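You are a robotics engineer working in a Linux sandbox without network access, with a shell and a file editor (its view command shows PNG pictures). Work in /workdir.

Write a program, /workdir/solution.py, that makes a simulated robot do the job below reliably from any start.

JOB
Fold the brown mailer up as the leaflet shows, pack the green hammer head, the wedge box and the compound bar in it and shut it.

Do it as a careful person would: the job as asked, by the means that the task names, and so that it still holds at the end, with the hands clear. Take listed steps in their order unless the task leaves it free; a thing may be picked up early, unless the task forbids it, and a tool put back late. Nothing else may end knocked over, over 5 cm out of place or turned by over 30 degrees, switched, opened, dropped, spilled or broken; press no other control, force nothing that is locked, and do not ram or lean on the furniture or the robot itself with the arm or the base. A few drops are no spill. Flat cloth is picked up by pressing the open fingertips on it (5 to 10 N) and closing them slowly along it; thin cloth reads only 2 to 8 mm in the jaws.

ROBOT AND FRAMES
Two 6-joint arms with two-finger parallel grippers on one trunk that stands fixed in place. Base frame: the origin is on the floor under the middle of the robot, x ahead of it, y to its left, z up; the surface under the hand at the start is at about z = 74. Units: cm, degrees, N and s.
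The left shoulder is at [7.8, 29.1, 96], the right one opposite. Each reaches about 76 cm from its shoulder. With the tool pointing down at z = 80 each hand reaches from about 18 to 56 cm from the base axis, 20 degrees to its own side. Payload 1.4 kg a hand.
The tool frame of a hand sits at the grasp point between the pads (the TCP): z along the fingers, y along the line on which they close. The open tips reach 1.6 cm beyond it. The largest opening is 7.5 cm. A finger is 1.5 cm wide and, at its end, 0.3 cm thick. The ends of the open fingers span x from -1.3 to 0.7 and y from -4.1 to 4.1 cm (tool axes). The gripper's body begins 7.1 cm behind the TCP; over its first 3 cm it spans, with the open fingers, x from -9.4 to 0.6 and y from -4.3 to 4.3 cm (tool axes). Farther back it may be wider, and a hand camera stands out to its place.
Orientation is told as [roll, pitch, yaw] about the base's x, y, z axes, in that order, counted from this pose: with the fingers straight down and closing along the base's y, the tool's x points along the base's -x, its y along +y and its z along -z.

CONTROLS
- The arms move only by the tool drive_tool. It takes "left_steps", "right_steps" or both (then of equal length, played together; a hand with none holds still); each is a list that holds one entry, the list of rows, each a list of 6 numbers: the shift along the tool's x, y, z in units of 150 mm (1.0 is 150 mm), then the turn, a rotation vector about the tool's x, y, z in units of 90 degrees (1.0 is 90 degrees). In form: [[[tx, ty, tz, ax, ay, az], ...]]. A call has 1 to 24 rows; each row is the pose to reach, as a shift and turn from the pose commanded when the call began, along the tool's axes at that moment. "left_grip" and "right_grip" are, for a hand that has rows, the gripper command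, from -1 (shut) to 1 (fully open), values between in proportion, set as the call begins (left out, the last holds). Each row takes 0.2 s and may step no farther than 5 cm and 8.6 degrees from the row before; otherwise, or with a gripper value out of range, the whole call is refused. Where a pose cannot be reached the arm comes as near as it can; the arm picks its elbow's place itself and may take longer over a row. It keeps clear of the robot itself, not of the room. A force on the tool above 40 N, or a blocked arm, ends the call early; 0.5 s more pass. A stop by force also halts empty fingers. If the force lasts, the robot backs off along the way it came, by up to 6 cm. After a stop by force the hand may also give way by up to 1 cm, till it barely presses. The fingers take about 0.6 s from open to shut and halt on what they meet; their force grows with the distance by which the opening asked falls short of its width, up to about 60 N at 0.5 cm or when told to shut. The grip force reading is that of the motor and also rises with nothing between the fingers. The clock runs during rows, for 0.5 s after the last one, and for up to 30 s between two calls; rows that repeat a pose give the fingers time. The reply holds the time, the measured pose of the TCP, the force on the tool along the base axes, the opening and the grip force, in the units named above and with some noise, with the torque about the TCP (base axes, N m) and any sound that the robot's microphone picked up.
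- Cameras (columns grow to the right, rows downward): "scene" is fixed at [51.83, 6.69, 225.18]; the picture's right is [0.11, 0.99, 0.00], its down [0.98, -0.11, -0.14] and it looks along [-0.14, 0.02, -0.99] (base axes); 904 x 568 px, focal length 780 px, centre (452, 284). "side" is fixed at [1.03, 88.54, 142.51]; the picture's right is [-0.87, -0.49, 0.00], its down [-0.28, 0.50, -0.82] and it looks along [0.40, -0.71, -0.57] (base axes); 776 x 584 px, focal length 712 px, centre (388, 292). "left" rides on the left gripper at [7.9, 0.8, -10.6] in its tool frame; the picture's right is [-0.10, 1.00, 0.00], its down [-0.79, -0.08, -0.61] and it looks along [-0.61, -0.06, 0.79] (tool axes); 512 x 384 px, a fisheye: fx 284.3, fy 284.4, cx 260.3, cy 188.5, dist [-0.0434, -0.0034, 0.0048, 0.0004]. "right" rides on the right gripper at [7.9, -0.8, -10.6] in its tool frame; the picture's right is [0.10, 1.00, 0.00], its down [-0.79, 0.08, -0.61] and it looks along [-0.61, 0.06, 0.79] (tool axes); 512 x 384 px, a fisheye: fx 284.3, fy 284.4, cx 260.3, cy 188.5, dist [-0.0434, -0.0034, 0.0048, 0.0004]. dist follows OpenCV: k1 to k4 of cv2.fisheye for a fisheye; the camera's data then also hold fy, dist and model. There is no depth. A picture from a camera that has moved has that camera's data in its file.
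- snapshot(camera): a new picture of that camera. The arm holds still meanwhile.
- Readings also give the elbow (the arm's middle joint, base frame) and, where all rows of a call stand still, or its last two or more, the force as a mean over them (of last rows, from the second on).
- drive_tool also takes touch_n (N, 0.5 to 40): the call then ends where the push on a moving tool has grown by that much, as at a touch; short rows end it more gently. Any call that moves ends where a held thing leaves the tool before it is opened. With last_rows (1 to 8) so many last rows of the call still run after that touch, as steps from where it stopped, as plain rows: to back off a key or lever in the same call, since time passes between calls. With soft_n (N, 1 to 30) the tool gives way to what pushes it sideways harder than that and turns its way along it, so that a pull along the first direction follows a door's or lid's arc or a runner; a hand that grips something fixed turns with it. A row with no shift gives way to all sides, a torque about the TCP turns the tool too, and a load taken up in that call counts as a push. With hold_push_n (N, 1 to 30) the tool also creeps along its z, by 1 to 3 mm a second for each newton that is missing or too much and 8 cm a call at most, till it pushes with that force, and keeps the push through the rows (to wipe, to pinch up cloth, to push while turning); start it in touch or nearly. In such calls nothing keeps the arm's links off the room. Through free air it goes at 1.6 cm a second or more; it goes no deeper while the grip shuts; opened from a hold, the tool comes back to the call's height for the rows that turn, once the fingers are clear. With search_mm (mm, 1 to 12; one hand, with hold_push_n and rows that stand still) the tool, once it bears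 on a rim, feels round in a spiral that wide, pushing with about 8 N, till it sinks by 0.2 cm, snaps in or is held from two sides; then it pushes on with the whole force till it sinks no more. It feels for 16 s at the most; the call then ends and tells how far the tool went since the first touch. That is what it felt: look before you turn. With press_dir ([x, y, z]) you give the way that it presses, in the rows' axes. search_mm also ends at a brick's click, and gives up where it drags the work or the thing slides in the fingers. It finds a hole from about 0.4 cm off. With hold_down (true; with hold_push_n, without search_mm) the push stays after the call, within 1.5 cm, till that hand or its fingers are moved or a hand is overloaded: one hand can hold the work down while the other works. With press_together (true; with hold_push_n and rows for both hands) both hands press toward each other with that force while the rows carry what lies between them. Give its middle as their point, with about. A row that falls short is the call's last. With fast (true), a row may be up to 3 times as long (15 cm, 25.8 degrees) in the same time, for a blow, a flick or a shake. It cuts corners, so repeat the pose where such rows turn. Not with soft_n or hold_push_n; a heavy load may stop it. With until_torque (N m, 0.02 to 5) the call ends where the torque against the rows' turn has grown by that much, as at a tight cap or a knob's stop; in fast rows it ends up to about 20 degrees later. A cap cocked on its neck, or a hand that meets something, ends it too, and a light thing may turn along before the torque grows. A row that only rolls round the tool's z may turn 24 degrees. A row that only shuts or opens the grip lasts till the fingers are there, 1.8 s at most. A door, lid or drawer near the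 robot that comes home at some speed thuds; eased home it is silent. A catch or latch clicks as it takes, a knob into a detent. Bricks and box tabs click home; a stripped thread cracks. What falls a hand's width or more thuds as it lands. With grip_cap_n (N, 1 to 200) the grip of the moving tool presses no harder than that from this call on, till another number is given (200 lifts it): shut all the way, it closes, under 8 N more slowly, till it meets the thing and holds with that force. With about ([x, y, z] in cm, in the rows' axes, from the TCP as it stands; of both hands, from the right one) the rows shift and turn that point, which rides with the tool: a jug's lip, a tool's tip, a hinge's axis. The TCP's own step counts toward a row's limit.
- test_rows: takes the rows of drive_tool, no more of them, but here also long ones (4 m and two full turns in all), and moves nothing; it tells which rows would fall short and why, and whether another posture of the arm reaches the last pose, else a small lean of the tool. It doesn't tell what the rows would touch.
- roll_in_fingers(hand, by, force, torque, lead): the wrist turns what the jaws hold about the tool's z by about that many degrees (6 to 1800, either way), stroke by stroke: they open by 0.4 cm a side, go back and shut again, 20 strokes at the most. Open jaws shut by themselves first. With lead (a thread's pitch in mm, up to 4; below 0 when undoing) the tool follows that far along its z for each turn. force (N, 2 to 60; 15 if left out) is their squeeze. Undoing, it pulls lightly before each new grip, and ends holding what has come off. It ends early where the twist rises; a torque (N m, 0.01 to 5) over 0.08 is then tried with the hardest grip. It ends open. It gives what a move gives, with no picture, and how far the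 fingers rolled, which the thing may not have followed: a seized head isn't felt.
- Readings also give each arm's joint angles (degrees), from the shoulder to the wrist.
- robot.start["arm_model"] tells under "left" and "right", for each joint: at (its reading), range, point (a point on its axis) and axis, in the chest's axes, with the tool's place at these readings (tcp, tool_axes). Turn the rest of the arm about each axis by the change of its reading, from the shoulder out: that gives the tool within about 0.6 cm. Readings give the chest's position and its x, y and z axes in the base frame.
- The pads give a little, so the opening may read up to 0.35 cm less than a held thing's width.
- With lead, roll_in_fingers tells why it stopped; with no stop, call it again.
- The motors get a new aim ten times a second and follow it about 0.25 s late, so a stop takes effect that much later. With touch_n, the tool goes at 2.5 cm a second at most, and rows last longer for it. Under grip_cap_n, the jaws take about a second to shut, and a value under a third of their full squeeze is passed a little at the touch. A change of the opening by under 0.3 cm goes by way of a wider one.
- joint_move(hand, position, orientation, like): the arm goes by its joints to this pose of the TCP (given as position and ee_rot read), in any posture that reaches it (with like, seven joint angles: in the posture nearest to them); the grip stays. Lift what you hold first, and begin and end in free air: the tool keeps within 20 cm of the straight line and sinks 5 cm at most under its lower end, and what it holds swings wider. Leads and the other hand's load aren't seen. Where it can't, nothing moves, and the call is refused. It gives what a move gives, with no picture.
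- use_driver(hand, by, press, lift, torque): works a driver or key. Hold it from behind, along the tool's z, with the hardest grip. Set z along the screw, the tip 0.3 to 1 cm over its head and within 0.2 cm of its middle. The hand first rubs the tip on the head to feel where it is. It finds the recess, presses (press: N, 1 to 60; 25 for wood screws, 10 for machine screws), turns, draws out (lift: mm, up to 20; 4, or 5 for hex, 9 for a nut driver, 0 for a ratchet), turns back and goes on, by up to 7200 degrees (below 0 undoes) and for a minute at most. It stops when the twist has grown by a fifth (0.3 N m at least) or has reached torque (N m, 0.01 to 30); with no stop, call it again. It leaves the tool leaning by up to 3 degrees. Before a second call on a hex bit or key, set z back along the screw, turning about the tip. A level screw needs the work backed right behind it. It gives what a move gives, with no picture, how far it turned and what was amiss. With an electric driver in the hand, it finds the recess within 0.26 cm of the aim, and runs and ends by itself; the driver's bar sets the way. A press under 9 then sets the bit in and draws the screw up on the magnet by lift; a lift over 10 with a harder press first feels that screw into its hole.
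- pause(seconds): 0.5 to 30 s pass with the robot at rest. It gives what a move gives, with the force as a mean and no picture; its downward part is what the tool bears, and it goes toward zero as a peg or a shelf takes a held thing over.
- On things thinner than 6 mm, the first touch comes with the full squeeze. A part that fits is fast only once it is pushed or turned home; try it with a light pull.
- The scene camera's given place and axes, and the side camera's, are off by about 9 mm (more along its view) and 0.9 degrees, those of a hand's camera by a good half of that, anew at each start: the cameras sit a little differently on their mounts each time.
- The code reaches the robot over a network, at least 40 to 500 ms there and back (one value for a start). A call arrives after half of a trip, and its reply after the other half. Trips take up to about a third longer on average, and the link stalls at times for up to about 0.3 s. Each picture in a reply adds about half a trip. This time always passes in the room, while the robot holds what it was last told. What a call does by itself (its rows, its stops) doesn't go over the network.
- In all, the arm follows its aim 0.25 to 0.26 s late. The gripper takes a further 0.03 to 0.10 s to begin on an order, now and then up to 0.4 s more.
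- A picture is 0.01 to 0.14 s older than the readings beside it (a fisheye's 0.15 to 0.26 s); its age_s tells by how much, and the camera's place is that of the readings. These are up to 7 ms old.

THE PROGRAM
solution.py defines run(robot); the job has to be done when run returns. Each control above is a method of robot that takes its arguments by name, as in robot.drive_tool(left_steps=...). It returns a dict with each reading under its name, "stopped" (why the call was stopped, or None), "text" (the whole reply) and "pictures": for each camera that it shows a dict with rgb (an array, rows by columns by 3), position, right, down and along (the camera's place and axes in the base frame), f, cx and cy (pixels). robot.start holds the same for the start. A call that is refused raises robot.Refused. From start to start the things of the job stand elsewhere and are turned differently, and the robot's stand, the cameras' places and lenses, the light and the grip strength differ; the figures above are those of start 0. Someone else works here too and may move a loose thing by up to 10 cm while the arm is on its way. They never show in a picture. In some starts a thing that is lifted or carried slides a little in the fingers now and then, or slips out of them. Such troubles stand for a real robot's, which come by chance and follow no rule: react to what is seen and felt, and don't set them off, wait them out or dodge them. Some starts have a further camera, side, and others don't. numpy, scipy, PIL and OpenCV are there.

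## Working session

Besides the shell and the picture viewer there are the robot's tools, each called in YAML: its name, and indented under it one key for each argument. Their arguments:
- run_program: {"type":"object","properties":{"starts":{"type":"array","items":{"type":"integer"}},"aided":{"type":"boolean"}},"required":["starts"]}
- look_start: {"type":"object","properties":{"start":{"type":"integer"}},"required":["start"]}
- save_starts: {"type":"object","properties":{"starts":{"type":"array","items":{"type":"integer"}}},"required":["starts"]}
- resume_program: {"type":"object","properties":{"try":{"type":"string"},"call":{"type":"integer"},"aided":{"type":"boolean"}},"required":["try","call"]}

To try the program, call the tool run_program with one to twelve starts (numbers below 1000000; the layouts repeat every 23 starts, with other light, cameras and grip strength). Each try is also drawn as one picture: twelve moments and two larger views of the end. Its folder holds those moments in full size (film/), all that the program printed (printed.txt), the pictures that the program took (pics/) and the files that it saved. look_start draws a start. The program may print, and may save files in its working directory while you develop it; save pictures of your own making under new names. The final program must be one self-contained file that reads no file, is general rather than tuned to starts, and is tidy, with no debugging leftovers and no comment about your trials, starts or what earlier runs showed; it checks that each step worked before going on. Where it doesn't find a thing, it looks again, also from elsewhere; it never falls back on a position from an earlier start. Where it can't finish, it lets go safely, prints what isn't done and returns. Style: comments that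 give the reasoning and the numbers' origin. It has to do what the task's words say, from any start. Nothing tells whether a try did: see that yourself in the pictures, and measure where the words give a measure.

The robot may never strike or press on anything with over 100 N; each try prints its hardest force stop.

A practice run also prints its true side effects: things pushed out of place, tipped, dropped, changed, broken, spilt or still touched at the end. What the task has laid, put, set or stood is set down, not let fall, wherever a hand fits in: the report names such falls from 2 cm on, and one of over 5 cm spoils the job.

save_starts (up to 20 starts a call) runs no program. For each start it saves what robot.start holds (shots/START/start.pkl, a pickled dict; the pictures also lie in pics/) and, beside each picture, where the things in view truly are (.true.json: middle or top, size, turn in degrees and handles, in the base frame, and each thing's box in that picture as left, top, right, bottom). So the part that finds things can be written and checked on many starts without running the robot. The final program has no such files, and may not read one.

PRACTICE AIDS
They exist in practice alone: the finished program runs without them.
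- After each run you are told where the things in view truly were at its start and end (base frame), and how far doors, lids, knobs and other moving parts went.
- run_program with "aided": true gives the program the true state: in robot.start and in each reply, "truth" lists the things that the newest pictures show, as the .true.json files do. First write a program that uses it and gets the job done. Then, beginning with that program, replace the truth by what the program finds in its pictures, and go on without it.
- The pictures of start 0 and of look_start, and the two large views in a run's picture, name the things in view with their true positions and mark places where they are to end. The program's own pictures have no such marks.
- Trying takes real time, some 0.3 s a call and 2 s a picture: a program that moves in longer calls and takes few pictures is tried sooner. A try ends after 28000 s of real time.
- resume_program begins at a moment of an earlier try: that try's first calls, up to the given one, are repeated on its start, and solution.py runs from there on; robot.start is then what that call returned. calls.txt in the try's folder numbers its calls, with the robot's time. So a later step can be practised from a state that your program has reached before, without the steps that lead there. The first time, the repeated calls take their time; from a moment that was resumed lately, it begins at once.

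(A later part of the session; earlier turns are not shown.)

```bash
cd /workdir; cat new/h_fold.py
```

```text
def locked(side):
    return {side + " wall": 90, side + " rim": 82, side + " liner": 98, side + " front ear": 90, side + " back ear": 90}


class Hands(Arranger):
    held = None
    sprung = 68

    def frame(self, h):
        return turn(UP, self.box["yaw"]) * [-SIGN[h], 1, 1]

    def way(self, h, place, axes, force=ZERO, step=2.5, finger=0):
        B = self.frame(h)
        arm, force = B @ axes[:, 1] * finger, B @ force
        return Way(self.centre + B @ place - arm, B @ axes * [1, -SIGN[h], 1], np.r_[force, np.cross(arm, force)], step)

    def go(self, h, *ways, **options):
        self.move({h: [self.way(h, *w) for w in ways]}, **options)

    def fly(self, h, *way):
        self.jump(h, self.way(h, *way))

    def lag(self, h):
        return self.frame(h).T @ (self.aim[h].place - self.tip(h)[0])

    def insist(self, h, most, within=0.2, tries=3):
        for _ in range(tries):
            if norm(self.lag(h)) < within:
                break
            force = self.load(h)
            force *= min(1, most / norm(force))
            self.move({h: [self.aim[h]._replace(wrench=np.r_[force, self.aim[h].wrench[3:]])]})
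        return norm(self.lag(h))

    def trace(self, h, *ways, most=5, **options):
        extra = ZERO
        for way in ways:
            way = self.way(h, *way)
            self.move({h: [way._replace(wrench=way.wrench + np.r_[extra, ZERO])]}, **options)
            self.follow()
            extra = 0.3 * extra + 0.7 * (self.load(h) - way.wrench[:3])
            extra *= min(1, most / norm(extra))
        return norm(self.lag(h))

    def hold(self, h, u, v, axes, force=18, height=0.3):
        p = vec(u, v, height)
        self.go(h, (p + 1.5 * UP, axes), (p + 0.8 * UP, axes), width=0)
        p = p + self.lag(h) * [1, 1, 0]
        self.go(h, (p, axes, ZERO, 0.4), (p, axes, -2 * UP), (p, axes, -force * UP))

    def lift(self, h, by=8):
        p, R = self.aim[h][:2]
        self.move({h: [Way(p, R), Way(p + by * UP, R)]})

    def pinch(self, h, angle, force=0, moment=0, r=2.5):
        place = np.interp(r, [2.5, 12], [5, 7]), -6.15 - r * cos(angle), 0.14 + r * sin(angle)
        way = self.way(h, place, grip(28, min(90 - angle, 22), 0), -force * UP)
        return way._replace(wrench=way.wrench + np.r_[ZERO, self.frame("right") @ (-moment * U)])

    def take_front(self, h):
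        if self.pincher == h:
            return
        if self.pincher:
            self.let_go()
            self.see()
        angle = self.box["front"]
        self.expect({"front": 86})
        self.jump(h, self.pinch(h, 82, r=12))
        self.move({h: [self.pinch(h, angle, r=8.5)]}, width=7, rest=1, grip_cap_n=200)
        self.move({h: [self.pinch(h, angle)]})
        self.go(h, width=0, rest=1)
        self.move({h: [self.pinch(h, 86, 2, 6)]})
        require(0.08 < self.opening(h) < 0.7, "the fingers missed the front wall")
        self.pincher, self.sprung = h, max(angle, 66)

    def let_go(self):
        if h := self.pincher:
            self.follow()
            self.pincher = self.held = None
            self.expect({"front": self.sprung})
            self.move({h: [self.pinch(h, 87)]})
            self.move({h: [self.pinch(h, 87)] * 2 + [self.pinch(h, 87, r=12)]}, width=4.5)

    def bring(self, h, *pose):
        goal = self.station(*pose)
        if not self.lies_at(goal, 1.8, 3):
            skew = wrap(self.box["yaw"] + 90)
            carrier = h if SIGN[h] * skew < 10 else OTHER[h]
            self.take_front(carrier)
            self.box.update(zip(POSE, goal))
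            self.held = None
            self.move({carrier: [self.pinch(carrier, 85)]})
            self.insist(carrier, 4, 0.7, 2)
        self.take_front(h)

    def anchor(self, h, *pose):
        self.bring(h, *pose)
        self.move({h: [self.pinch(h, 87, 13, 6)]})
        self.see()
        p, R = self.tip(h)
        self.held = turn(UP, -self.box["yaw"]) @ (self.centre - p), self.box["yaw"] - heading(R[:, 1])

    def follow(self):
        if self.held:
            (offset, twist), (p, R) = self.held, self.tip(self.pincher)
            yaw = wrap(heading(R[:, 1]) + twist)
            self.box.update(zip(POSE, [*(p + turn(UP, yaw) @ offset)[:2], yaw]))


class Walls(Hands):
    def nip(self, h):
        def at(angle, force=0, share=1.05, z=0, step=2.5, shove=0):
            R = turn(U, 2.2 - angle) @ grip(camera=0)
            inner = np.sign(R[1, 1]) * width
            return vec(4, -5.75, CARD + z) + shift - R[:, 1] * inner * (1 - share), R, vec(0, shove, -force), step, inner * (share - 0.5)

        width, shift, lifted = 7.5, ZERO, 0
        self.fly(h, *at(0, z=6))
        for squeeze in (20, 20, 26, 16):
            self.go(h, at(0, z=1.5), at(0, z=0.8), width=width, grip_cap_n=200)
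            shift = self.lag(h) * [1, 1, 0]
            self.go(h, at(0, step=0.4), at(0, 18, 0.77))
            self.go(h, *[at(0, 18, share) for share in (0.8, 0.82, 0.85, 0.9)], width=5.2, grip_cap_n=squeeze)
            width = self.opening(h)
            self.go(h, *[at(angle, 18, shove=angle / 10) for angle in (4, 12, 20, 28, 35)])
            lifted += self.opening(h) > 5.7
            self.note("nip", width, h)
            width = 7.5
            self.go(h, at(35, 18), at(21, 12, 1), at(8, 6, 1), at(8), at(4, z=1.5), width=width, grip_cap_n=200)
            if lifted == 2:
                break
        self.lift(h, 4)

    def raise_front(self):
        def at(angle, force, push, bite=2):
            edge = vec(4, -6.15 - 6.7 * cos(angle), 6.7 * sin(angle))
            return edge + bite * vec(0, sin(lean), -cos(lean)), R, force * vec(0, cos(push), sin(push)), 1, 3

        h, holder = "right", grip(35, 0, 0)
        if self.box["front"] < 14:
            self.lay_out(self.front_station())
            self.expect({"front": 16})
            self.nip(h)
            self.see()
        for lean in (22, 18, 14, 10):
            R = grip(28, lean, 0)
            way = self.way(h, (4, -14, 0.6), R, finger=3)
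            if trunk_gap(arm_balls(h, joints_for(h, *self.between(h, way, way, 0)), 6)) > 1.6:
                break
        self.note("lean", lean)
        self.expect({"front": 52})
        self.fly(h, (4, -14, 6), R, ZERO, 2.5, 3)
        self.fly("left", (4, 1.5, 6), holder)
        self.hold("left", 4, 1.5, holder)
        self.go(h, ((4, -14, 1.5), R, ZERO, 2, 3), ((4, -14, 0.6), R, ZERO, 0.5, 3), width=6)
        self.insist(h, 2, 0.25, 2)
        self.go(h, ((4, -11.9, 0.5), R, self.aim[h].wrench[2] * UP + 2 * V, 0.7, 3))
        self.note("down", h)
        brace = self.aim["left"]._replace(wrench=self.aim["left"].wrench + np.r_[self.frame(h) @ (-4 * V), ZERO])
        self.move({h: [self.way(h, *at(*x)) for x in ((22, 5, 30), (30, 6, 35), (40, 6, 33))], "left": [brace]})
        self.note("hooked", h)
        self.trace(h, at(52, 6, 27), at(66, 6.5, 18), at(80, 7, 10), at(92, 7.5, -3), most=3.5)
        self.note("up", h)
        self.go(h, at(80, 4, 10), at(60, 1, 20), at(35, 0, 0, 1))
        self.lift("left", 9)
        self.park("left")
        self.lift(h, 5)
        self.park(h)

    def front_station(self):
        return self.station(max(40, self.edge + 15), -4, -86, 2)

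    def crease_front(self):
        h = "left"
        self.bring(h, 39, -3, -86)
        self.move({h: [self.pinch(h, angle, 4, 30) for angle in stages(90, 131, 7)]})
        self.note("over", h)
        self.move({h: [self.pinch(h, 110, 3, 15), self.pinch(h, 85)]})
        self.let_go()
        self.park(h)

    def tilt(self, h, angle):
        way, B = self.pinch(h, 85), self.frame(h)
        R, pivot = B @ turn(V, angle) @ B.T, self.centre + B @ (24.5 * U)
        self.move({h: [way, Way(pivot + R @ (way.place - pivot), R @ way.axes)]})

    def behind(self, angle, r=20.2, share=1, out=0):
        R = grip(*blend(angle, {10: (58, 0, -90, 5), 50: (58, 0, -90, -5), 90: (58, 0, -85, -18), 112: (38, -25, -45, -8), 130: (15, -22, -28, 0), 155: (10, -8, -25, 0)}))
        along, normal = vec(0, cos(angle), sin(angle)), vec(0, -sin(angle), cos(angle))
        gap = np.interp(angle, [0, 15, 90, 150], [-0.4, 1.2, 0.5, 0.2])
        place = vec(np.interp(angle, [20, 80, 120], [6.5, 5.5, 4]) + out, 6.15, 0.14) + r * along - gap * normal
        return place, R, share * np.interp(angle, [133, 160], [38, 66]) / r * normal, 1.8

    def raise_back(self):
        at, steep = self.behind, grip(12, 12, 0)
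        place, R = at(0)[:2]
        self.bring("left", 37, -3, -110)
        self.see()
        self.fly("right", place + (8, 0, 8), R)
        self.tilt("left", 7)
        self.go("right", (place + (6, 0, 1.2), R), (place + (5, 0, 0), R, ZERO, 0.6), width=0)
        self.note("before", "right")
        self.go("right", (place + self.lag("right")[2] * UP, R, ZERO, 1))
        self.note("under", "right")
        self.let_go()
        self.expect({"back": 3})
        self.see("right")
        self.expect({"back": 30})
        self.fly("left", (1, -0.5, 12), steep)
        self.go("left", width=0, rest=1)
        self.hold("left", 1, 0.5, steep)
        self.go("right", at(8, share=0.5), *[at(angle) for angle in stages(8, 82, 10)])
        self.note("up", "right")
        self.go("right", at(70, share=0.6), at(58, share=0.3), at(42, share=0), at(42, share=0, out=12))
        self.lift("left", 9)
        self.park(*SIGN)

    def crease_back(self):
        at, flat, angle = self.behind, grip(34, 5, -150), self.box["back"]
        if not self.lies_at((37, -4, -111), 4.5, 8):
            self.bring("left", 37, -3, -110)
            self.let_go()
            self.see()
        self.expect({"back": 79})
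        self.fly("left", (16, -0.5, 10), flat)
        self.hold("left", 15, -0.5, flat, 20)
        holding = self.aim["left"]
        self.fly("right", *at(angle - 6, share=0, out=12))
        self.go("right", at(angle - 6, share=0), at(max(angle, 70), share=0.6), at(85), at(100), at(112, 17), at(120, 13), width=0)
        self.move({"left": [holding._replace(wrench=holding.wrench + np.r_[self.frame("left") @ (4 * V), ZERO])]})
        self.trace("right", at(122, 10), at(118, 8, 0.8), at(114, 6.5, 0.7), at(112, 5.3, 0.6), at(112, 5.3, 0.6))
        self.trace("right", *[at(a, 5.3) for a in stages(112, 158, 10)], at(158, 5.3))
        self.note("over", "right")
        self.move({"left": [holding], "right": [self.way("right", *at(*x)) for x in ((145, 5.3, 0.6), (128, 5.3, 0.5), (112, 5.3, 0.3), (100, 5.5, 0.1), (80, 6, 0), (80, 6, 0, 14))]})
        self.park("right")
        self.lift("left", 9)
        self.park("left")

    def ear(self, h, end, to=147):
        def at(angle, force=2):
            along, normal = vec(cos(angle), -end * sin(angle), 0), vec(-sin(angle), -end * cos(angle), 0)
            leans = {-40: (38, -4, -90), 0: (42, -12, -90), 35: (42, -3, -115), 70: (30, 16, -148), 130: (26, 26, -163)} if end > 0 else {-10: (25, 18, -150), 55: (33, 18, -148), 125: (35, 4, -157)}
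            z = blend(angle, {-15: 1.3, 50: 1.9, 147: 1.6}) if end > 0 else 2.8
            return vec(10, 6.15 * end, z) + 4.3 * along - 0.55 * normal, grip(*blend(angle, leans)), force * normal, 1.5

        first = at(-50 if end > 0 else -35, 0)
        self.fly(h, first[0] + (9, -2, 6), first[1])
        self.go(h, (first[0] + (6, 0, 2), first[1]), first, at(-35, 0), at(-15, 0), width=0)
        self.trace(h, *[at(a) for a in stages(0, to, 15)], at(to), most=4)
        self.note("ear", h)
        self.go(h, at(125, 1), at(100, 0), ((15, 0, 6), at(55)[1]), ((20, 0, 9), at(55)[1]))
        self.follow()

    def fold_ears(self, h):
        self.anchor(OTHER[h], 40, -SIGN[h] / 2, -90)
        for end, name in ((1, h + " back ear"), (-1, h + " front ear")):
            if self.box[name] < 62:
                self.expect({name: 80})
                self.ear(h, end)
        self.park(h)

    def on_side(self, wall, roll=0, width=6.8, share=1):
        def along(angle):
            return vec(cos(angle), 0, sin(angle))

        total = wall + roll
        top = min(90, max(roll / 2, 1.5 * roll - 60))
        gap, r = blend(total, {0: (0, 3.7), 20: (0.45, 3.7), 90: (0.45, 4.6), 180: (0.2, 4.9), 270: (0.2, 5.4)})
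        place = vec(10.32, -1, 0.14) + 6.7 * along(wall) + 0.68 * along(wall + top) + r * along(total) - gap * along(total + 90)
        side, pitch, force, push = blend(total, {0: (58, 8, 2.5, 90), 25: (58, 16, 2.5, 115), 50: (51, 25, 2.5, 140), 90: (40, 25, 2.5, 180), 105: (37, 25, 5, 200),
                                                 145: (28, 25, 5, 244), 180: (20, 25, 5, 262), 225: (8, 25, 6, 275), 250: (0, 25, 6, 270), 270: (0, 25, 0, 270)})
        return place, grip(side) @ turn(V, -pitch), share * force * along(push), 1.3, width / 2

    def raise_side(self, h, wall, roll):
        at, holder = self.on_side, OTHER[h]
        if wall < 15:
            R, anchored = at(0)[1], self.aim[holder]
            self.fly(h, (27, -1, 7), R)
            self.tilt(holder, 4.5)
            self.go(h, ((27, -1, 2.2), R), ((26, -1, 1.1), R, ZERO, 0.5), ((22.5, -1, 1.1), R, ZERO, 1), width=0)
            self.note("under", h)
            self.move({holder: [Way(*anchored[:2]), anchored]})
            self.follow()
            self.go(h, *[at(angle, width=0) for angle in stages(0, 45, 9)])
            wall, roll = 50, 0
        else:
            place, R, *rest = at(wall, roll, share=0)
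            place = place + 1.5 * vec(sin(wall + roll), 0, -cos(wall + roll))
            self.go(h, width=6.8, rest=1, grip_cap_n=200)
            self.fly(h, place - 9 * R[:, 2], R, *rest)
            self.go(h, (place, R, *rest))
        self.go(h, *[at(angle, roll) for angle in stages(min(wall, 85), 90, 10)], width=6.8)
        self.note("up", h)
        self.trace(h, *[at(90, angle) for angle in stages(0, 55, 14) if angle > roll])
        self.note("half", h)

    def behind_lid(self, angle, force=0, out=0, step=2.5):
        return vec(7.5 + out, 6.65 + 11 * cos(angle), 11 * sin(angle)), grip(58), -force * V, step

    def prop(self, h):
        at, clear = self.behind_lid, ((22, 0, 14), grip(45))
        self.fly(h, *clear)
        self.go(h, at(64, out=12), at(62), at(72), at(90, 1, step=0.7), width=0)
        self.note("propped", h)
        self.go(h, at(76, step=0.7), at(70, out=12), clear)

    def lock_side(self, h):
        at, holder = self.on_side, OTHER[h]
        self.anchor(holder, 40, -SIGN[h] / 2, -90)
        wall, roll = self.box[h + " wall"], min(143, self.box[h + " rim"] + self.box[h + " liner"])
        self.expect(locked(h))
        self.raise_side(h, wall, roll)
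        if self.box["back"] < 85:
            self.expect({"back": 89})
            self.move({holder: [self.pinch(holder, 90, 2, 10)]})
            self.sprung = 80
            self.let_go()
            self.prop(holder)
            self.take_front(holder)
            self.move({holder: [self.pinch(holder, 90, 4, 10)]})
        self.sprung = 88
        self.go(h, *[at(90, angle) for angle in stages(55, 95, 10) if angle > roll])
        self.note("level", h)
        self.trace(h, *[at(90, angle, 5.8) for angle in stages(95, 128, 11) if angle > roll], width=5.8)
        self.trace(h, at(90, 143, 4.2), at(90, 150, 4.2), width=4.2)
        self.note("down", h)
        self.go(h, at(90, 160, 2.8), at(90, 170, 1.8), at(90, 180, 1), width=0, grip_cap_n=200, rest=3)
        self.note("shut", h)
        R = at(90, 180)[1]
        if self.opening(h) < 1.4:
            for force in (8, 14, 21):
                if self.clicks < 2:
                    self.go(h, ((10, -1, 1.4 - force / 50), R, -force * UP), width=0, grip_cap_n=10)
                    self.note("pressed", force, h)
            self.go(h, ((10, -1, 1.4), R))
        self.go(h, ((10, -1, 1.4), R), ((10, -1, 1.5), R), ((10, -1, 10), R), width=6, grip_cap_n=200)
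        self.park(h)
        if self.clicks > 1:
            self.fast.update(locked(h))
        else:
            self.let_go()


class Lid(Walls):
    def on_lid(self, lid, u, s, out=0):
        return vec(u, 6.15, 6.85) + turn(U, lid) @ (0, out, s)

    def lean(self):
        return self.box["lid"] + 1.55 * (self.box["back"] - 90)

    def swing_wing(self, h, to=105):
        def at(angle, moment=0, out=0):
            R = grip(42, 0, 0, angle)
            way = self.way(h, self.on_lid(0, 9.2, 7.6) + turn(UP, -angle) @ (3.4 * U) - out * R[:, 2], R)
            return way._replace(wrench=np.r_[ZERO, SIGN[h] * moment * UP])

        self.jump(h, at(0, out=7))
        self.move({h: [at(0, out=6), at(0)]}, width=7.5, grip_cap_n=200)
        self.go(h, width=0, rest=2)
        self.move({h: [at(a, 22) for a in stages(0, to, 8)]})
        self.note("swung", h)
        self.move({h: [at(to - 20, 12), at(58)]})
        self.move({h: [at(58)] * 2 + [at(58, out=7)]}, width=5)
        self.note("let", h)

    def squeeze_wing(self, h):
        R = grip(66, 0, 0, 8)
        rest = self.box["lid"] + 2 * (self.box["back"] - 90)

        def at(angle, width=6.8, share=1):
            force, lean = blend(angle, {50: (0, 0), 75: (2, 1), 100: (4.5, -1), 130: (4.5, -3)})
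            along, normal = vec(cos(angle), -sin(angle), 0), vec(-sin(angle), -cos(angle), 0)
            push = force * share * vec(normal[0], min(normal[1], 0), 0)
            return self.on_lid(rest + lean, 9.2, 6.8) + 4.4 * along - 0.3 * normal + width / 2 * turn(UP, -8) @ V, R, push, 1.5

        self.fly(h, at(50)[0] + (6, 0, 1), R)
        self.go(h, at(50), at(70), width=6.8, grip_cap_n=200)
        self.trace(h, at(85), at(100), most=3)
        self.note("w100", h)
        self.trace(h, at(113, 6), at(125, 6), width=6, most=3)
        self.trace(h, at(130, 4), width=4, most=3)
        self.note("w125", h)
        self.go(h, (self.on_lid(rest - 2, 6.4, 6.8, -0.6), R, -2 * U, 1), width=1, rest=3)
        self.note("w165", h)
        place = at(100, 6.5)[0]
        self.go(h, at(130, 5, 0), (place, R), (place + (8, 0, 2), R), width=6.5)
        self.note("winged", h)

    def fold_wing(self, h):
        self.anchor(OTHER[h], 38, 0, -90)
        if self.lean() < -4:
            self.prop(h)
        if self.box[h + " wing"] < 35:
            self.expect({h + " wing": 55})
            self.swing_wing(h)
            self.see()
            require(self.box[h + " wing"] > 35, "the wing slipped out of the fingers")
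        self.expect({h + " wing": 91})
        self.squeeze_wing(h)
        self.park(h)

    def bend_flap(self, h, to=70):
        def at(angle, moment=0, out=0):
            R = grip(55, angle, 0)
            way = self.way(h, self.on_lid(-3 - angle / 14, 4, 12) + turn(U, angle) @ (3 * UP) - out * R[:, 2], R)
            return way._replace(wrench=np.r_[self.frame(h) @ (moment / 10 * V), self.frame("right") @ (moment * U)])

        self.anchor(OTHER[h], 38, 0, -90)
        self.expect({"flap": 38})
        self.jump(h, at(0, out=9))
        self.move({h: [at(0, out=8), at(0)]}, width=7.5)
        self.go(h, width=0, rest=2)
        self.move({h: [at(a, 32) for a in stages(0, to, 8)]})
        self.note("flap", h)
        self.move({h: [at(to - 20, 16), at(to / 2)]})
        self.move({h: [at(to / 2)] * 2 + [at(to / 2, out=9)]}, width=5)
        self.park(h)
        self.let_go()
        self.park(*SIGN)

    def backstop(self, force=0, out=0):
        return vec(3 + 4 * out, 7 + min(out, 1.5), 5 + out), grip(58, 0, -90, -4), -force * V

    def tuck(self, h):
        def at(lid, flap, width=7.2):
            lid = max(lid, min(open_lid, 52))
            r = np.interp(flap, [70, 105], [4.7, 4.2])
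            R, moment = turn(U, lid + flap), np.clip(0.52 * (flap - open_flap), 0, 21.5)
            excess = moment * (r + 12 * cos(flap)) / r - np.clip(1.05 * (lid - open_lid), 0, 42)
            reach = r * sin(flap) - 0.45 * cos(flap) + 0.35
            lean = max(0, lid - np.degrees(np.arccos(min(1, reach / width))))
            if flap < 100:
                force = R @ vec(0, -moment / r, -excess / (12 * sin(flap)))
            else:
                force = -moment / r * R @ V + excess / 8 * turn(U, lid) @ V
            axes = grip(np.interp(lid + flap, [50, 130], [50, 25]), lean, 0)
            return self.on_lid(lid, 0, 12) + R @ (0, 0.45, r), axes, force, 1.2, -width / 2 * np.sign(axes[1, 1])

        open_lid, open_flap = self.lean(), self.box["flap"]
        self.expect({"lid": 37, "flap": 62})
        place, *rest = at(open_lid, open_flap)
        self.fly(h, place + (2, -1, 3.5 + 3 * (open_lid > 20)), *rest)
        self.go(h, width=7.2, rest=2)
        bent = [open_flap + share * (92 - open_flap) for share in (0, 0.07, 0.22, 0.44, 0.72, 1)]
        self.go(h, at(open_lid, bent[0]), at(open_lid / 2 + 8, bent[1]), at(15, bent[2]))
        self.trace(h, at(21, bent[3]), at(22, bent[4]), at(22, bent[5]), most=3)
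        self.note("s1", h)
        self.go(h, at(23, 102, 5.4), width=5.4)
        self.note("s1", h)
        self.go(OTHER[h], self.backstop(1))
        behind = self.trace(h, at(30, 107, 5.4), at(38, 108, 5.4), most=3)
        self.note("s2", h)
        require(behind < 1.8, "a wing does not go in")
        self.go(OTHER[h], self.backstop(2.5))
        self.trace(h, at(44, 108, 6), at(51, 108, 6), at(56, 108, 6), at(62, 108, 6), at(66, 108, 6), width=6, most=3)
        self.note("s3", h)

    def shut(self):
        def press(lid, lean, force, width=7.5, out=0.3):
            axes = grip(22, lean, 0)
            return self.on_lid(lid, 0, 6.6, out), axes, -force * UP, 0.5, width / 2 * np.sign(axes[1, 1])

        h, lid = "right", self.lean()
        self.fly("left", (22, 0, 14), grip(45))
        self.go("left", self.backstop(out=4), self.backstop(out=1), width=0)
        if lid > 58 and self.box["flap"] > 80:
            place, *rest = press(lid, 0, 0)
            self.fly(h, place + 7 * UP, *rest)
            self.go("left", self.backstop())
            self.go(h, (place + UP, rest[0], ZERO, 2, rest[-1]), (place, *rest), width=7.5)
        else:
            self.tuck(h)
            self.move({h: [self.way(h, *press(72, 6, 8, 6))], "left": [self.way("left", *self.backstop())]})
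        self.note("s4", h)
        self.expect({"back": 91, "lid": 91, "flap": 88})
        self.go(h, press(77, -4, 9), press(83, -12, 10), press(90, -12, 11), width=7.5, rest=2)
        self.note("s5", h)
        self.lift(h, 5)
        self.go("left", self.backstop(out=4))


class Folder(Lid):
    def pack(self, name):
        self.set_aside(name)
        grasp, R = self.pick(name, [25]), grip(0, 25)
        h = grasp.hand
        u = -SIGN[h] * THINGS[name].slot
        spot = self.centre + self.frame(h) @ (21, -1.5, 0)
        beside = Grasp(h, spot, wrap(self.box["yaw"] + 90 - bearing(h, spot)), 25, 0)
        self.move({h: [clasp(Grasp(h, *(a + (b - a) * t for a, b in zip(grasp[1:], beside[1:]))), 3.3) for t in np.linspace(0, 1, 7)]})
        self.go(h, ((17, -1.5, 9), R), ((u, -1.5, 9), R), ((u, 0, 7.5), R), ((u, 0.2, 2.5), R))
        self.note("over", h)
        self.put(h, name, self.way(h, (u, 0.2, 0.6), R))
        self.go(h, ((u, -4, 12), R), ((u, -4.5, 16), grip(0, 12)))
        span = np.arange(-13, 13, 0.25)
        score, x, y, yaw = search_thing(self.shoot(h), THINGS[name], self.box["x"] + span, self.box["y"] + span, self.free)
        self.note("inside", name, score, x, y, yaw)
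        self.go(h, ((22, -4.5, 16), R))
        require(score > 0.3, f"the {name} is not seen in the mailer")
        self.things[name] = vec(x, y, TABLE), yaw

    def packed(self, name):
        return (abs((self.things[name][0] - self.centre) @ self.frame("right")) < (9.5, 6, 1)).all()

    def retreat(self):
        self.expect({"front": self.sprung} if self.pincher else {})
        self.pincher = self.held = None
        for h in SIGN:
            p, R = self.tip(h)
            for away in (6 * UP - 8 * R[:, 2], -5 * R[:, 2], 4 * UP)[:3 * (p[2] < 93)]:
                with suppress(Trouble):
                    self.move({h: [Way(p, R)]})
                    self.move({h: [Way(p, R), Way(p, R), Way(p + away, R)]}, width=min(7.5, self.opening(h) + 2.5), grip_cap_n=200)
                    break
        self.park(*SIGN)

    def attempt(self, action, *arguments):
        action(*arguments)

    def achieve(self, goal, done, action, *arguments):
        self.goal = goal
        for tries in range(5):
            if done(tries):
                return
            try:
                self.attempt(action, *arguments)
            except Trouble as trouble:
                print(f"Trouble with the step '{goal}': {trouble}.")
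                self.retreat()
                for name in THINGS.keys() & arguments:
                    self.seek(name)
            if "front" in self.fast:
                self.find_blank()
            else:
                self.see()
        require(done(5), "five tries did not do it")

    def bend(self, least, panels, action, *arguments):
        self.achieve("fold the " + " and the ".join(panels), lambda tries: min(self.box[name] for name in panels) > least - tries, action, *arguments)

    def job(self):
        self.calibrate(LEANS)
        self.survey()
        for name in THINGS:
            self.achieve(f"clear the {name} away", lambda tries: self.aside(*self.things[name]), self.set_aside, name)
        self.achieve("slide the mailer to where both hands reach it", lambda tries: self.lies_at(self.front_station()), self.lay_out, tuple(self.front_station()))
        self.calibrate(LEANS[1::2])
        self.fold()

    def fold(self):
        self.bend(30, ["front"], self.raise_front)
        self.bend(62, ["front"], self.crease_front)
        self.bend(18, ["back"], self.raise_back)
        self.bend(65, ["back"], self.crease_back)
        for h in SIGN:
            self.bend(62, [h + " back ear", h + " front ear"], self.fold_ears, h)
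        for h in ("right", "left"):
            self.clicks = 0
            self.achieve(f"lock the {h} side", lambda tries: self.fast.get(h + " liner"), self.lock_side, h)
        if self.pincher and self.box["left wing"] < 20:
            self.let_go()
            self.see()
        for name in THINGS:
            self.achieve(f"pack the {name}", lambda tries: self.packed(name), self.pack, name)
        self.achieve("shut the lid", lambda tries: self.box["back"] + self.box["lid"] > 176 and self.box["flap"] > 75, self.close)

    def close(self):
        if self.box["lid"] < 22:
            for h in SIGN:
                self.bend(88.5, [h + " wing"], self.fold_wing, h)
            self.bend(29, ["flap"], self.bend_flap, "right")
        if self.pincher:
            self.let_go()
            self.see()
        self.goal = "shut the lid"
        self.attempt(self.shut)
```

```bash
cd /workdir; cat new/a_kin.py new/b_body.py new/c_arm.py
```

```text
import re
from collections import namedtuple
from contextlib import suppress
from functools import cached_property
from itertools import product

import cv2
import numpy as np
from numpy.linalg import norm
from scipy import ndimage
from scipy.spatial.distance import cdist
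from scipy.spatial.transform import Rotation

U, V, UP = np.eye(3)
ZERO = np.zeros(3)
RAD = np.pi / 180
TABLE = 74.0
OTHER = {"left": "right", "right": "left"}
DOWN = np.diag([-1.0, 1.0, -1.0])
SIGN = {"left": 1.0, "right": -1.0}
FOOT = {hand: np.array([6, 30 * s, 91.9]) for hand, s in SIGN.items()}
Q_LOW = np.array([-148.0, -88, 2, -88, 2, -118])
Q_HIGH = np.array([173.0, 118, 175, 88, 178, 118])
Q_HOME = np.array([0.0, 0, 90, 0, 90, 0])


def vec(*parts):
    return np.array(parts, float)


def unit(v):
    return v / norm(v)


def sin(degrees):
    return np.sin(degrees * RAD)


def cos(degrees):
    return np.cos(degrees * RAD)


def wrap(degrees):
    return (degrees + 180) % 360 - 180


def heading(v):
    return np.degrees(np.arctan2(v[1], v[0]))


def spin(rotation):
    return cv2.Rodrigues(np.asarray(rotation, float) * RAD)[0]


def turn(axis, degrees):
    return spin(np.multiply(axis, degrees))


def rotvec(R):
    return Rotation.from_matrix(R).as_rotvec(degrees=True)


def midway(a, b, t):
    return a[0] + t * (b[0] - a[0]), spin(rotvec(b[1] @ a[1].T) * t) @ a[1]


def from_rpy(rpy):
    return Rotation.from_euler("xyz", rpy, degrees=True).as_matrix() @ DOWN


def to_rpy(R):
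    return Rotation.from_matrix(R @ DOWN).as_euler("xyz", degrees=True)


def stages(first, last, step):
    return np.linspace(first, last, int(abs(last - first) / step + 0.99) + 1)[1:]


def blend(x, table):
    values = np.array(list(table.values()), float)
    return np.apply_along_axis(lambda column: np.interp(x, list(table), column), 0, values)


def grip(side=0, front=0, camera=-90, swing=0):
    return turn(UP, -swing) @ turn(U, front) @ turn(V, side) @ turn(UP, camera - 180) @ DOWN


def mirrored(hand, axes, yaw=-90):
    return turn(UP, yaw) * [-SIGN[hand], 1, 1] @ axes * [1, -SIGN[hand], 1]


def chain(hand, q):
    s = SIGN[hand]
    y = 30 * s
    points = np.array([[6, y, 91.9], [8, y, 96], [8, y, 122.4], [32.5, y, 128.4], [39.9, y, 128.4], [43.43, y, 128.4]])
    axes = np.array([[0, 0, -s], [0, 1, 0], [0, 1, 0], [0, 1, 0], [0, 0, s], [-s, 0, 0]])
    R, t = np.eye(3), np.zeros(3)
    P, A = [], []
    for p, a, d in zip(points, axes, np.asarray(q) - Q_HOME):
        P.append(R @ p + t)
        A.append(R @ a)
        r = turn(a, d)
        t = t + R @ (p - r @ p)
        R = R @ r
    return R @ [56.53, y, 124.0] + t, R @ np.array([[0, 0, 1.0], [0, 1, 0], [-1, 0, 0]]), np.array(P), np.array(A)


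def joints_for(hand, p, R):
    s = SIGN[hand]
    w = p - R @ [4.4, 0, 16.63] - [6, 30 * s, 96]
    az = np.degrees(np.arctan2(w[1], w[0]))
    M = turn([0, 0, 1], -az) @ R
    z = M[:, 2]
    swing = np.degrees(np.arcsin(np.clip(z[1], -1, 1)))
    pitch = np.degrees(np.arctan2(-z[2], z[0]))
    N = turn([0, 0, 1], -swing) @ turn([0, 1, 0], -pitch) @ M
    roll = np.degrees(np.arctan2(N[2, 1], N[1, 1]))
    r = np.hypot(w[0], w[1]) - 2 - 7.4 * np.cos(np.radians(pitch))
    h = w[2] + 7.4 * np.sin(np.radians(pitch))
    a, b, d = 26.4, np.hypot(24.5, 6), np.hypot(r, h)
    if d >= a + b or d < 2:
        return None
    q2 = 90 - np.degrees(np.arctan2(h, r) + np.arccos((a * a + d * d - b * b) / (2 * a * d)))
    q3 = 180 - np.degrees(np.arccos((a * a + b * b - d * d) / (2 * a * b)) - np.arctan2(6, 24.5))
    return np.array([-s * az, q2, q3, pitch - q2 - q3 + 90, 90 + s * swing, -s * roll])


def margin(hand, p, R):
    q = joints_for(hand, p, R)
    if q is None:
        return -99.0
    return min((q - Q_LOW).min(), (Q_HIGH - q).min(), q[2] - 20)


def beads(first, last, radius):
    count = int(norm(np.subtract(last, first)) / max(radius, 0.8)) + 2
    return [(*centre, radius) for centre in np.linspace(first, last, count)]


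FINGER = np.array([(-0.1, 0.1, 1.1, 0.5), *beads((0, 0.2, 0.3), (0, 0.4, -2), 0.6), *beads((-0.9, 0.1, 0.4), (-8.6, 0.3, -6), 0.6),
                   *beads((-0.5, 0.7, -3), (-0.5, 1.3, -6), 1.1), *beads((-1.9, 0.3, -2), (-6.5, 0.6, -6), 1.0),
                   *beads((-2.2, 0.7, -4), (-3.6, 1, -6), 1.2)])
PALM = np.array([*beads((-0.8, 3, -8.5), (-8, 3, -8.5), 1.6), *beads((-0.8, 0, -8.5), (-8, 0, -8.5), 1.6),
                 *beads((-0.8, -3, -8.5), (-8, -3, -8.5), 1.6), *beads((-4.5, 0, -12), (-4.5, 0, -15), 3.1),
                 *beads((9, 1, -12), (9, -1, -12), 1.7), *beads((0, 0, -12), (8, 0, -12), 0.7)])
LINKS = [np.array(link) for link in (
    beads((2, 0, -1), (0, 0, 2), 2.9),
    beads((5.2, 0, 4.3), (7.6, 0, 7.3), 3.6) + beads((2.1, 0, 3.9), (7.4, 0, 3.5), 2.4) + beads((0.4, -1.8, 0.5), (0.4, 1.8, 0.5), 3.6),
    beads((5, 0, 3.4), (25.2, 0, 0.3), 4.1),
    beads((0, 0, 0), (26, 0, 0), 5.2))]


def carried(balls, p, R):
    return np.c_[p + balls[:, :3] @ R.T, balls[:, 3]]


def hand_balls(p, R, width):
    finger = FINGER + (0, width / 2, 0, 0)
    return carried(np.vstack([finger, finger * (1, -1, 1, 1), PALM]), p, R)


def arm_balls(hand, q, width):
    p, R, P, A = chain(hand, q)
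    wrist = np.stack([R[:, 2], np.cross(A[4], R[:, 2]) * SIGN[hand], A[4] * SIGN[hand]], 1)
    balls = [hand_balls(p, R, width), carried(LINKS[0], P[4], wrist)]
    for link, k in zip(LINKS[1:], (3, 2, 1)):
        along = unit(P[k + 1] - P[k])
        balls.append(carried(link, P[k], np.stack([along, A[3], np.cross(along, A[3])], 1)))
    return np.vstack(balls)


def gap(balls, others):
    return (cdist(balls[:, :3], others[:, :3]) - balls[:, 3:] - others[:, 3]).min()


def trunk_gap(balls):
    upper, fore = len(LINKS[3]), len(LINKS[2])
    x, y, z, r = balls[:-upper - fore].T
    plate = np.hypot(np.maximum(x - 16, 0), np.maximum(z - 89.2, 0))
    foot = np.sqrt((x - 5) ** 2 + (abs(y) - 30) ** 2 + np.maximum(abs(z - 90) - 6, 0) ** 2) - 6
    return min((np.minimum(plate, foot) - r).min(), gap(balls[:2 * len(FINGER) + len(PALM)], balls[-upper:]) + 2)


TIP = {"left": np.array([-0.1, 0, 1.45]), "right": np.array([-0.1, 0, 1.58])}
STIFFNESS = np.array([72, 72, 72, 13, 12, 10]) * RAD
SAG = np.array([0, 0.04, 0.04, 0.3, 0.3, 0])


def posture(hand, tip, R, width):
    return arm_balls(hand, joints_for(hand, tip - R @ TIP[hand], R), width)


def leeway(hand, tip, R):
    spare = margin(hand, tip - R @ TIP[hand], R) / 4
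    return spare if spare < 0 else min(spare, trunk_gap(posture(hand, tip, R, 4)))


def sag(hand, q):
    p, R, P, A = chain(hand, q)
    masses = [(1.4, (P[1] + P[2]) / 2), (1.0, (P[2] + P[3]) / 2), (0.45, 0.2 * P[3] + 0.8 * P[4] + 5 * SIGN[hand] * A[4]),
              (0.4, P[5]), (0.7, p + R @ [-4.2, 0, -9.5])]
    torque = np.zeros(6)
    for k, (m, c) in enumerate(masses, 2):
        r = c - P[:k]
        torque[:k] += 0.0981 * m * (r[:, 0] * A[:k, 1] - r[:, 1] * A[:k, 0])
    return SAG * torque


class Trouble(Exception):
    pass


def require(condition, otherwise):
    if not condition:
        raise Trouble(otherwise)


class Arm:
    def __init__(self, hand):
        self.hand = hand
        self.fix = np.zeros(11)
        self.foot = FOOT[hand]

    def real(self, p, R):
        q = joints_for(self.hand, p, R)
        p, R, _, _ = chain(self.hand, q + self.fix[:6] + sag(self.hand, q))
        B = spin([*self.fix[9:], 0])
        return self.foot + self.fix[6:9] + B @ (p - self.foot), B @ R

    def read(self, p, R, push=None):
        B = spin([*self.fix[9:], 0]).T
        q = joints_for(self.hand, self.foot + B @ (p - self.foot - self.fix[6:9]), B @ R)
        if q is None:
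            raise Trouble(f"the {self.hand} hand does not reach {p.round(1)}")
        q = q - self.fix[:6] - sag(self.hand, q)
        if push is not None:
            p, R, P, A = chain(self.hand, q)
            q = q + (np.cross(A, p + R @ TIP[self.hand] - P) @ push[:3] + A @ push[3:]) / 100 / STIFFNESS
        inside = np.clip(q, Q_LOW + 1, Q_HIGH - 1)
        require(abs(q - inside).max() < 15, f"the {self.hand} arm's joints do not go to {q.round(0)}")
        if (q != inside).any():
            p, R = chain(self.hand, q)[:2]
            q, tip = inside, p + R @ TIP[self.hand]
            for _ in range(3):
                p, R, P, A = chain(self.hand, q)
                q[:3] += np.linalg.solve(np.cross(A, tip - P)[:3].T, tip - p - R @ TIP[self.hand]) / RAD
        return chain(self.hand, q)[:2]


Way = namedtuple("Way", "place axes wrench step", defaults=(np.zeros(6), 2.5))


class Rig:
    def __init__(self, robot):
        self.robot = robot
        self.last = robot.start
        self.arm = {h: Arm(h) for h in SIGN}
        self.order, self.aim, self.clicks = {}, {}, 0
        self.forget(SIGN)

    def forget(self, hands):
        for h in hands:
            self.order[h], self.aim[h] = self.reading(h), Way(*self.tip(h))

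    def reading(self, h):
        return np.array(self.last[h + "_position"]), from_rpy(self.last[h + "_ee_rot"])

    def opening(self, h):
        return self.last[h + "_gripper_width"]

    def tip(self, h):
        p, R = self.arm[h].real(*self.reading(h))
        return p + R @ TIP[h], R

    def load(self, h):
        q = joints_for(h, *self.reading(h))
        p, R, P, A = chain(h, q)
        J = np.cross(A, p + R @ TIP[h] - P) / 100
        torque = (joints_for(h, *self.order[h]) - q) * STIFFNESS - A @ self.aim[h].wrench[3:] / 100
        return np.linalg.lstsq(J / STIFFNESS[:, None] ** 0.5, torque / STIFFNESS ** 0.5, rcond=None)[0]

    def balls(self, h):
        return posture(h, *self.tip(h), self.opening(h))

    def call(self, hands, control, **arguments):
        try:
            self.last = control(**arguments)
        except self.robot.Refused as refusal:
            raise Trouble(str(refusal)) from None
        self.clicks += self.last["text"].count("click")
        if self.last["stopped"] or "out of reach" in self.last["text"]:
            self.forget(SIGN if self.last["stopped"] else hands)
            raise Trouble(self.last["stopped"] or "a pose was out of reach")

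    def jump(self, h, way):
        p, R = self.arm[h].read(way.place - way.axes @ TIP[h], way.axes)
        self.call([h], self.robot.joint_move, hand=h, position=p.tolist(), orientation=to_rpy(R).tolist())
        self.order[h] = p, R
        self.aim[h] = Way(way.place, way.axes)

    def between(self, h, a, b, t):
        place, R = midway(a, b, t)
        return self.arm[h].read(place - R @ TIP[h], R, a.wrench + t * (b.wrench - a.wrench))

    def move(self, paths, width=None, rest=0, **options):
        paths = {h: [self.aim[h], *path] for h, path in paths.items()}
        poses = {h: [] for h in paths}
        for k in range(1, max(map(len, paths.values()))):
            legs = {h: (path[min(k - 1, len(path) - 1)], path[min(k, len(path) - 1)]) for h, path in paths.items()}
            n = max(1, *(int(norm(b.place - a.place) / b.step + 0.95) for a, b in legs.values()),
                    *(int(norm((b.wrench - a.wrench)[:3]) / 6 + 0.95) for a, b in legs.values()))
            while True:
                rows = {h: [self.between(h, a, b, i / n) for i in range(1, n + 1)] for h, (a, b) in legs.items()}
                size = max(max(norm(q - p) / 4.8, norm(rotvec(R.T @ S)) / 8.4) for h in rows
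                           for (p, R), (q, S) in zip([[self.order[h], *poses[h]][-1], *rows[h]], rows[h]))
                if size <= 1:
                    break
                n = int(n * size) + 1
            for h in rows:
                poses[h] += rows[h]
        for h in poses:
            poses[h] += [poses[h][-1] if poses[h] else self.order[h]] * rest
        aims = {**self.aim, **{h: path[-1] for h, path in paths.items()}}
        self.drive(poses, {**options, **{h + "_grip": width / 3.75 - 1 for h in poses if width is not None}})
        self.aim = aims

    def drive(self, poses, options, patience=2):
        while count := max(map(len, poses.values())):
            steps = {h + "_steps": [[np.r_[S.T @ (p - q) / 15, rotvec(S.T @ R) / 90].tolist() for p, R in poses[h][:24]]]
                     for h, (q, S) in self.order.items() if h in poses}
            both = {h: poses.get(h, [self.order[h]] * count) for h in SIGN}
            try:
                self.call(poses, self.robot.drive_tool, **steps, **options)
            except Trouble as trouble:
                jolt = re.search(r"row (\d+).*force on the tool", str(trouble))
                if not (jolt and patience):
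                    raise
                row, patience = int(jolt[1]) - 1, patience - 1
                options.pop("grip_cap_n", None)
                poses = {h: [midway(self.order[h], rows[row], t / 5) for t in range(1, 5)] + rows[row:] for h, rows in both.items()}
            else:
                self.order.update({h: rows[:24][-1] for h, rows in poses.items()})
                poses = {h: rows[24:] for h, rows in poses.items()}
```

```bash
cd /workdir; cat t2.py; cat ed.py; cat sm.py; ls runs | tail -20; grep -n '^#' runs/055_start3/notes.txt | sed -n 8,22p
```

```text
from rv import *
import sys,zlib
for n in sys.argv[1:]:
 for d in sorted(glob.glob('runs/'+n.replace('_','_start'))):
  r=Run(d[5:]);L=pickle.load(open(r.dir+'/log.pkl','rb'));h='right'
  for c0,tag,z in (r.states or [(0,'shut',[s for s in Run('053_start19').states if s[1]=='shut'][0][2])]):
    if tag!='shut': continue
    b=pickle.loads(zlib.decompress(z))['box'];B=turn(UP,b['yaw']);c=vec(b['x'],b['y'],74);A=Arm(h);A.fix=r.fix[h];o=[]
    for nm,k,x in L[c0+6:c0+45]:
        if 'right_steps' not in k: continue
        p,R=A.real(np.array(x[h+'_position']),from_rpy(x[h+'_ee_rot']));p=p+R@TIP[h];w=x[h+'_gripper_width']
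        if w>7.35: break
        f,k=sorted([B.T@(p+s*w/2*R[:,1]-c)-(0,6.15,6.85) for s in(1,-1)],key=lambda a:a[1])
        lid=np.degrees(np.arctan2(-k[1],k[2]));dd=turn(U,-lid)@f-12*UP;o.append('%.0f/%.0f/%.1f'%(lid,np.degrees(np.arctan2(-dd[1],dd[2])),norm(dd[1:])))
    print(d[5:],*o[1:10])
def rep(f,*pairs):
    p='/workdir/'+(f if '.' in f else __import__('glob').glob('new/'+f+'_*.py')[0]);s=open(p).read()
    for a,b in zip(pairs[::2],pairs[1::2]):
        assert s.count(a)==1,(s.count(a),a);s=s.replace(a,b)
    open(p,'w').write(s)
"""sm.py RUN : the steps tried, troubles and oddities"""
import sys,glob,re
for d in sorted(glob.glob('runs/%s*'%sys.argv[1]),key=lambda d:int(d.split('start')[1])):
    L=open(d+'/notes.txt').read().split('\n');steps=[l.split(' ',1)[1] for l in L if l.startswith('#')]
    print('==',d[5:],'repeats:',[(s,steps.count(s)) for s in dict.fromkeys(steps) if steps.count(s)>1])
    for l in L:
        if l.startswith('#'): tag=l[:22]
        if re.search(r'Trouble|FAIL|again|!|REFUSED|>> (?!heard: click, click)',l): print('  ',tag,l[:170])
052_start1
052_start10
052_start11
052_start19
052_start4
053_start0
053_start1
053_start10
053_start11
053_start19
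053_start4
054_start19
055_start11
055_start2
055_start3
055_start5
055_start6
055_start7
055_start8
055_start9
46:#265 fold_ears left
52:#319 fold_ears right
58:#367 lock_side right
71:#413 lock_side right
83:#454 lock_side right
```

```bash
cd /workdir; sed -n 58,100p runs/055_start3/notes.txt | cut -c1-190; echo; grep -n '^#' runs/055_start2/notes.txt | sed -n 8,22p; awk '/^#379/,0' runs/055_start2/notes.txt | head -45 | cut -c1-190
```

```text
#367 lock_side right
  SEE 59 0.95 | t482 40.9 -0.6 -90
  under [-0.1  0.2  0.3] 0.0 | t489 
  up [ 0.5  0.3 -0.1] 6.84 | t496 
  half [-0.4  0.3  0.3] 6.87 | t500 
  propped [-0.   0.   0.3] 0.0 | t510 
  level [-0.7  0.6  0.9] 6.87 | t524 
  down [-0.4  0.7  0.8] 4.26 | t530 
  shut [0.1 0.4 0.2] 0.82 | t532 
  pressed 8 [0.1 0.5 0.1] 0.93 | t533 
  pressed 14 [0.1 0.6 0. ] 0.94 | t534 
  pressed 21 [0.  0.7 0.8] 0.95 | t536 
  SEE 60 0.92 | t547 41.4 -0.3 -90 Rfe=90 Rw=90 Rr=74 Rl=106
#413 lock_side right
  SEE 61 0.88 !Rl 98.9 | t559 41.6 -0.4 -90 ba=83
  up [-1.4  2.   1.9] 6.82 | t567 
  half [-1.4  2.   1.9] 6.82 | t567 
  propped [-0.   0.3  0.4] 0.0 | t577 
  level [-1.4  1.6  1.9] 6.82 | t589 
  down [-0.3  1.2  1. ] 4.22 | t592 
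  shut [-0.6  0.9  0.3] 0.88 | t594 
  pressed 8 [-0.5  1.1  0.2] 0.89 | t595 
  pressed 14 [-0.5  1.1  0.3] 0.92 | t597 
  pressed 21 [-0.6  1.1  0.7] 0.91 | t598 
  SEE 62 0.93 !Rl 88.4 | t608 42 -1.1 -90 Rbe=90
#454 lock_side right
  SEE 63 0.87 !Rl 88.4 | t622 40.4 0.4 -90
  up [-1.5  2.1  1.7] 6.83 | t630 
  half [-1.5  2.1  1.7] 6.83 | t630 
  propped [-0.   0.4  0.3] 0.0 | t641 
  level [-1.5  1.8  1.7] 6.83 | t652 
  down [-2.   1.9  1.5] 6.18 | t655 
  shut [-1.1  1.6  0.8] 6.18 | t657 
  again 0.06 | t675  ba=76 Rfe=85 Rbe=66 Rw=17 Rr=-3 Rl=103 Lfe=29
FAIL lock the right side Trouble('the mailer does not look as it should') [('job', 1581), ('fold', 1592), ('achieve', 1568), ('see', 1661), ('see', 793), ('require', 215)]

44:#277 fold_ears left
50:#331 fold_ears right
56:#379 lock_side right
69:#425 lock_side right
78:#464 lock_side right
87:#506 lock_side right
96:#549 lock_side right
#379 lock_side right
  SEE 57 0.95 | t406 41.2 -0.1 -88
  under [-0.2  0.1  0.2] 0.0 | t412 
  up [0.5 0.3 0. ] 6.82 | t418 
  half [-0.4  0.3  0.4] 6.81 | t421 
  propped [-0.   0.3  0.3] 0.01 | t431 
  level [-0.8  0.8  0.9] 6.81 | t442 
  down [-0.5  1.2  0.9] 4.22 | t447 
  shut [0.1 1.  0.2] 0.83 | t449 
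  pressed 8 [0.2 1.1 0.2] 0.9 | t450 
  pressed 14 [0.2 1.2 0.3] 0.93 | t451 
  pressed 21 [-0.   1.7  1.1] 0.92 | t452 
  SEE 58 0.91 !Rfe 87.3 !Rr 13.3 !Rl 94.8 !Lbe 69.1 | t462 41.9 0.4 -87 Rw=51 Rr=41 Rl=62
#425 lock_side right
  SEE 59 0.86 !Rl 94.7 !Lbe 69.3 | t471 41.8 0.4 -86 ba=72 Rfe=84
  up [ 0.1  0.2 -0.8] 6.79 | t478 
  half [ 0.1  0.2 -0.8] 6.79 | t478 
  propped [0.  0.3 0.3] 0.0 | t487 
  level [ 0.4  0.2 -0.7] 6.78 | t497 
  down [ 2.1 -0.4 -2.8] 5.62 | t500 
  shut [ 3.1 -0.5 -3.9] 5.51 | t502 
  SEE 60 0.95 !Rfe 85.7 !Rr -14.2 !Rl 83.0 | t510 42.7 1 -84 Rfe=79 Rw=43 Rr=10
#464 lock_side right
  SEE 61 0.95 !Rbe 90.9 | t521 40.8 1.2 -88 Rfe=82 Rbe=97
  up [-0.7  1.7  1.7] 6.83 | t529 
  half [-0.7  1.7  1.7] 6.83 | t529 
  propped [-0.1  0.2  0.4] 0.0 | t538 
  level [0.1 1.4 0.6] 6.79 | t550 
  down [ 2.1  0.6 -2.6] 5.72 | t555 
  shut [ 3.1  0.4 -3.7] 5.64 | t557 
  SEE 62 0.96 !Rr -21.7 !Rl 84.8 | t564 41.9 1.7 -85 Rfe=86 Rr=7 Rl=57
#506 lock_side right
  SEE 63 0.95 | t576 41.2 1.3 -89
  up [-0.8  1.7  1.6] 6.83 | t583 
  half [-0.8  1.7  1.6] 6.83 | t583 
  propped [-0.   0.2  0.3] 0.01 | t592 
  level [0.2 1.8 0.4] 6.88 | t604 
  down [ 2.1  1.  -2.6] 5.64 | t608 
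  shut [ 3.   0.8 -3.8] 5.57 | t610 
  SEE 64 0.95 | t618 42.4 1.8 -86 Rw=52 Rr=15 Rl=66
#549 lock_side right
  SEE 65 0.93 | t630 41.1 1.1 -89
  up [-0.8  1.4  1.2] 6.85 | t638 
  half [-0.8  1.4  1.2] 6.85 | t638 
  propped [-0.   0.3  0.4] 0.01 | t647 
```

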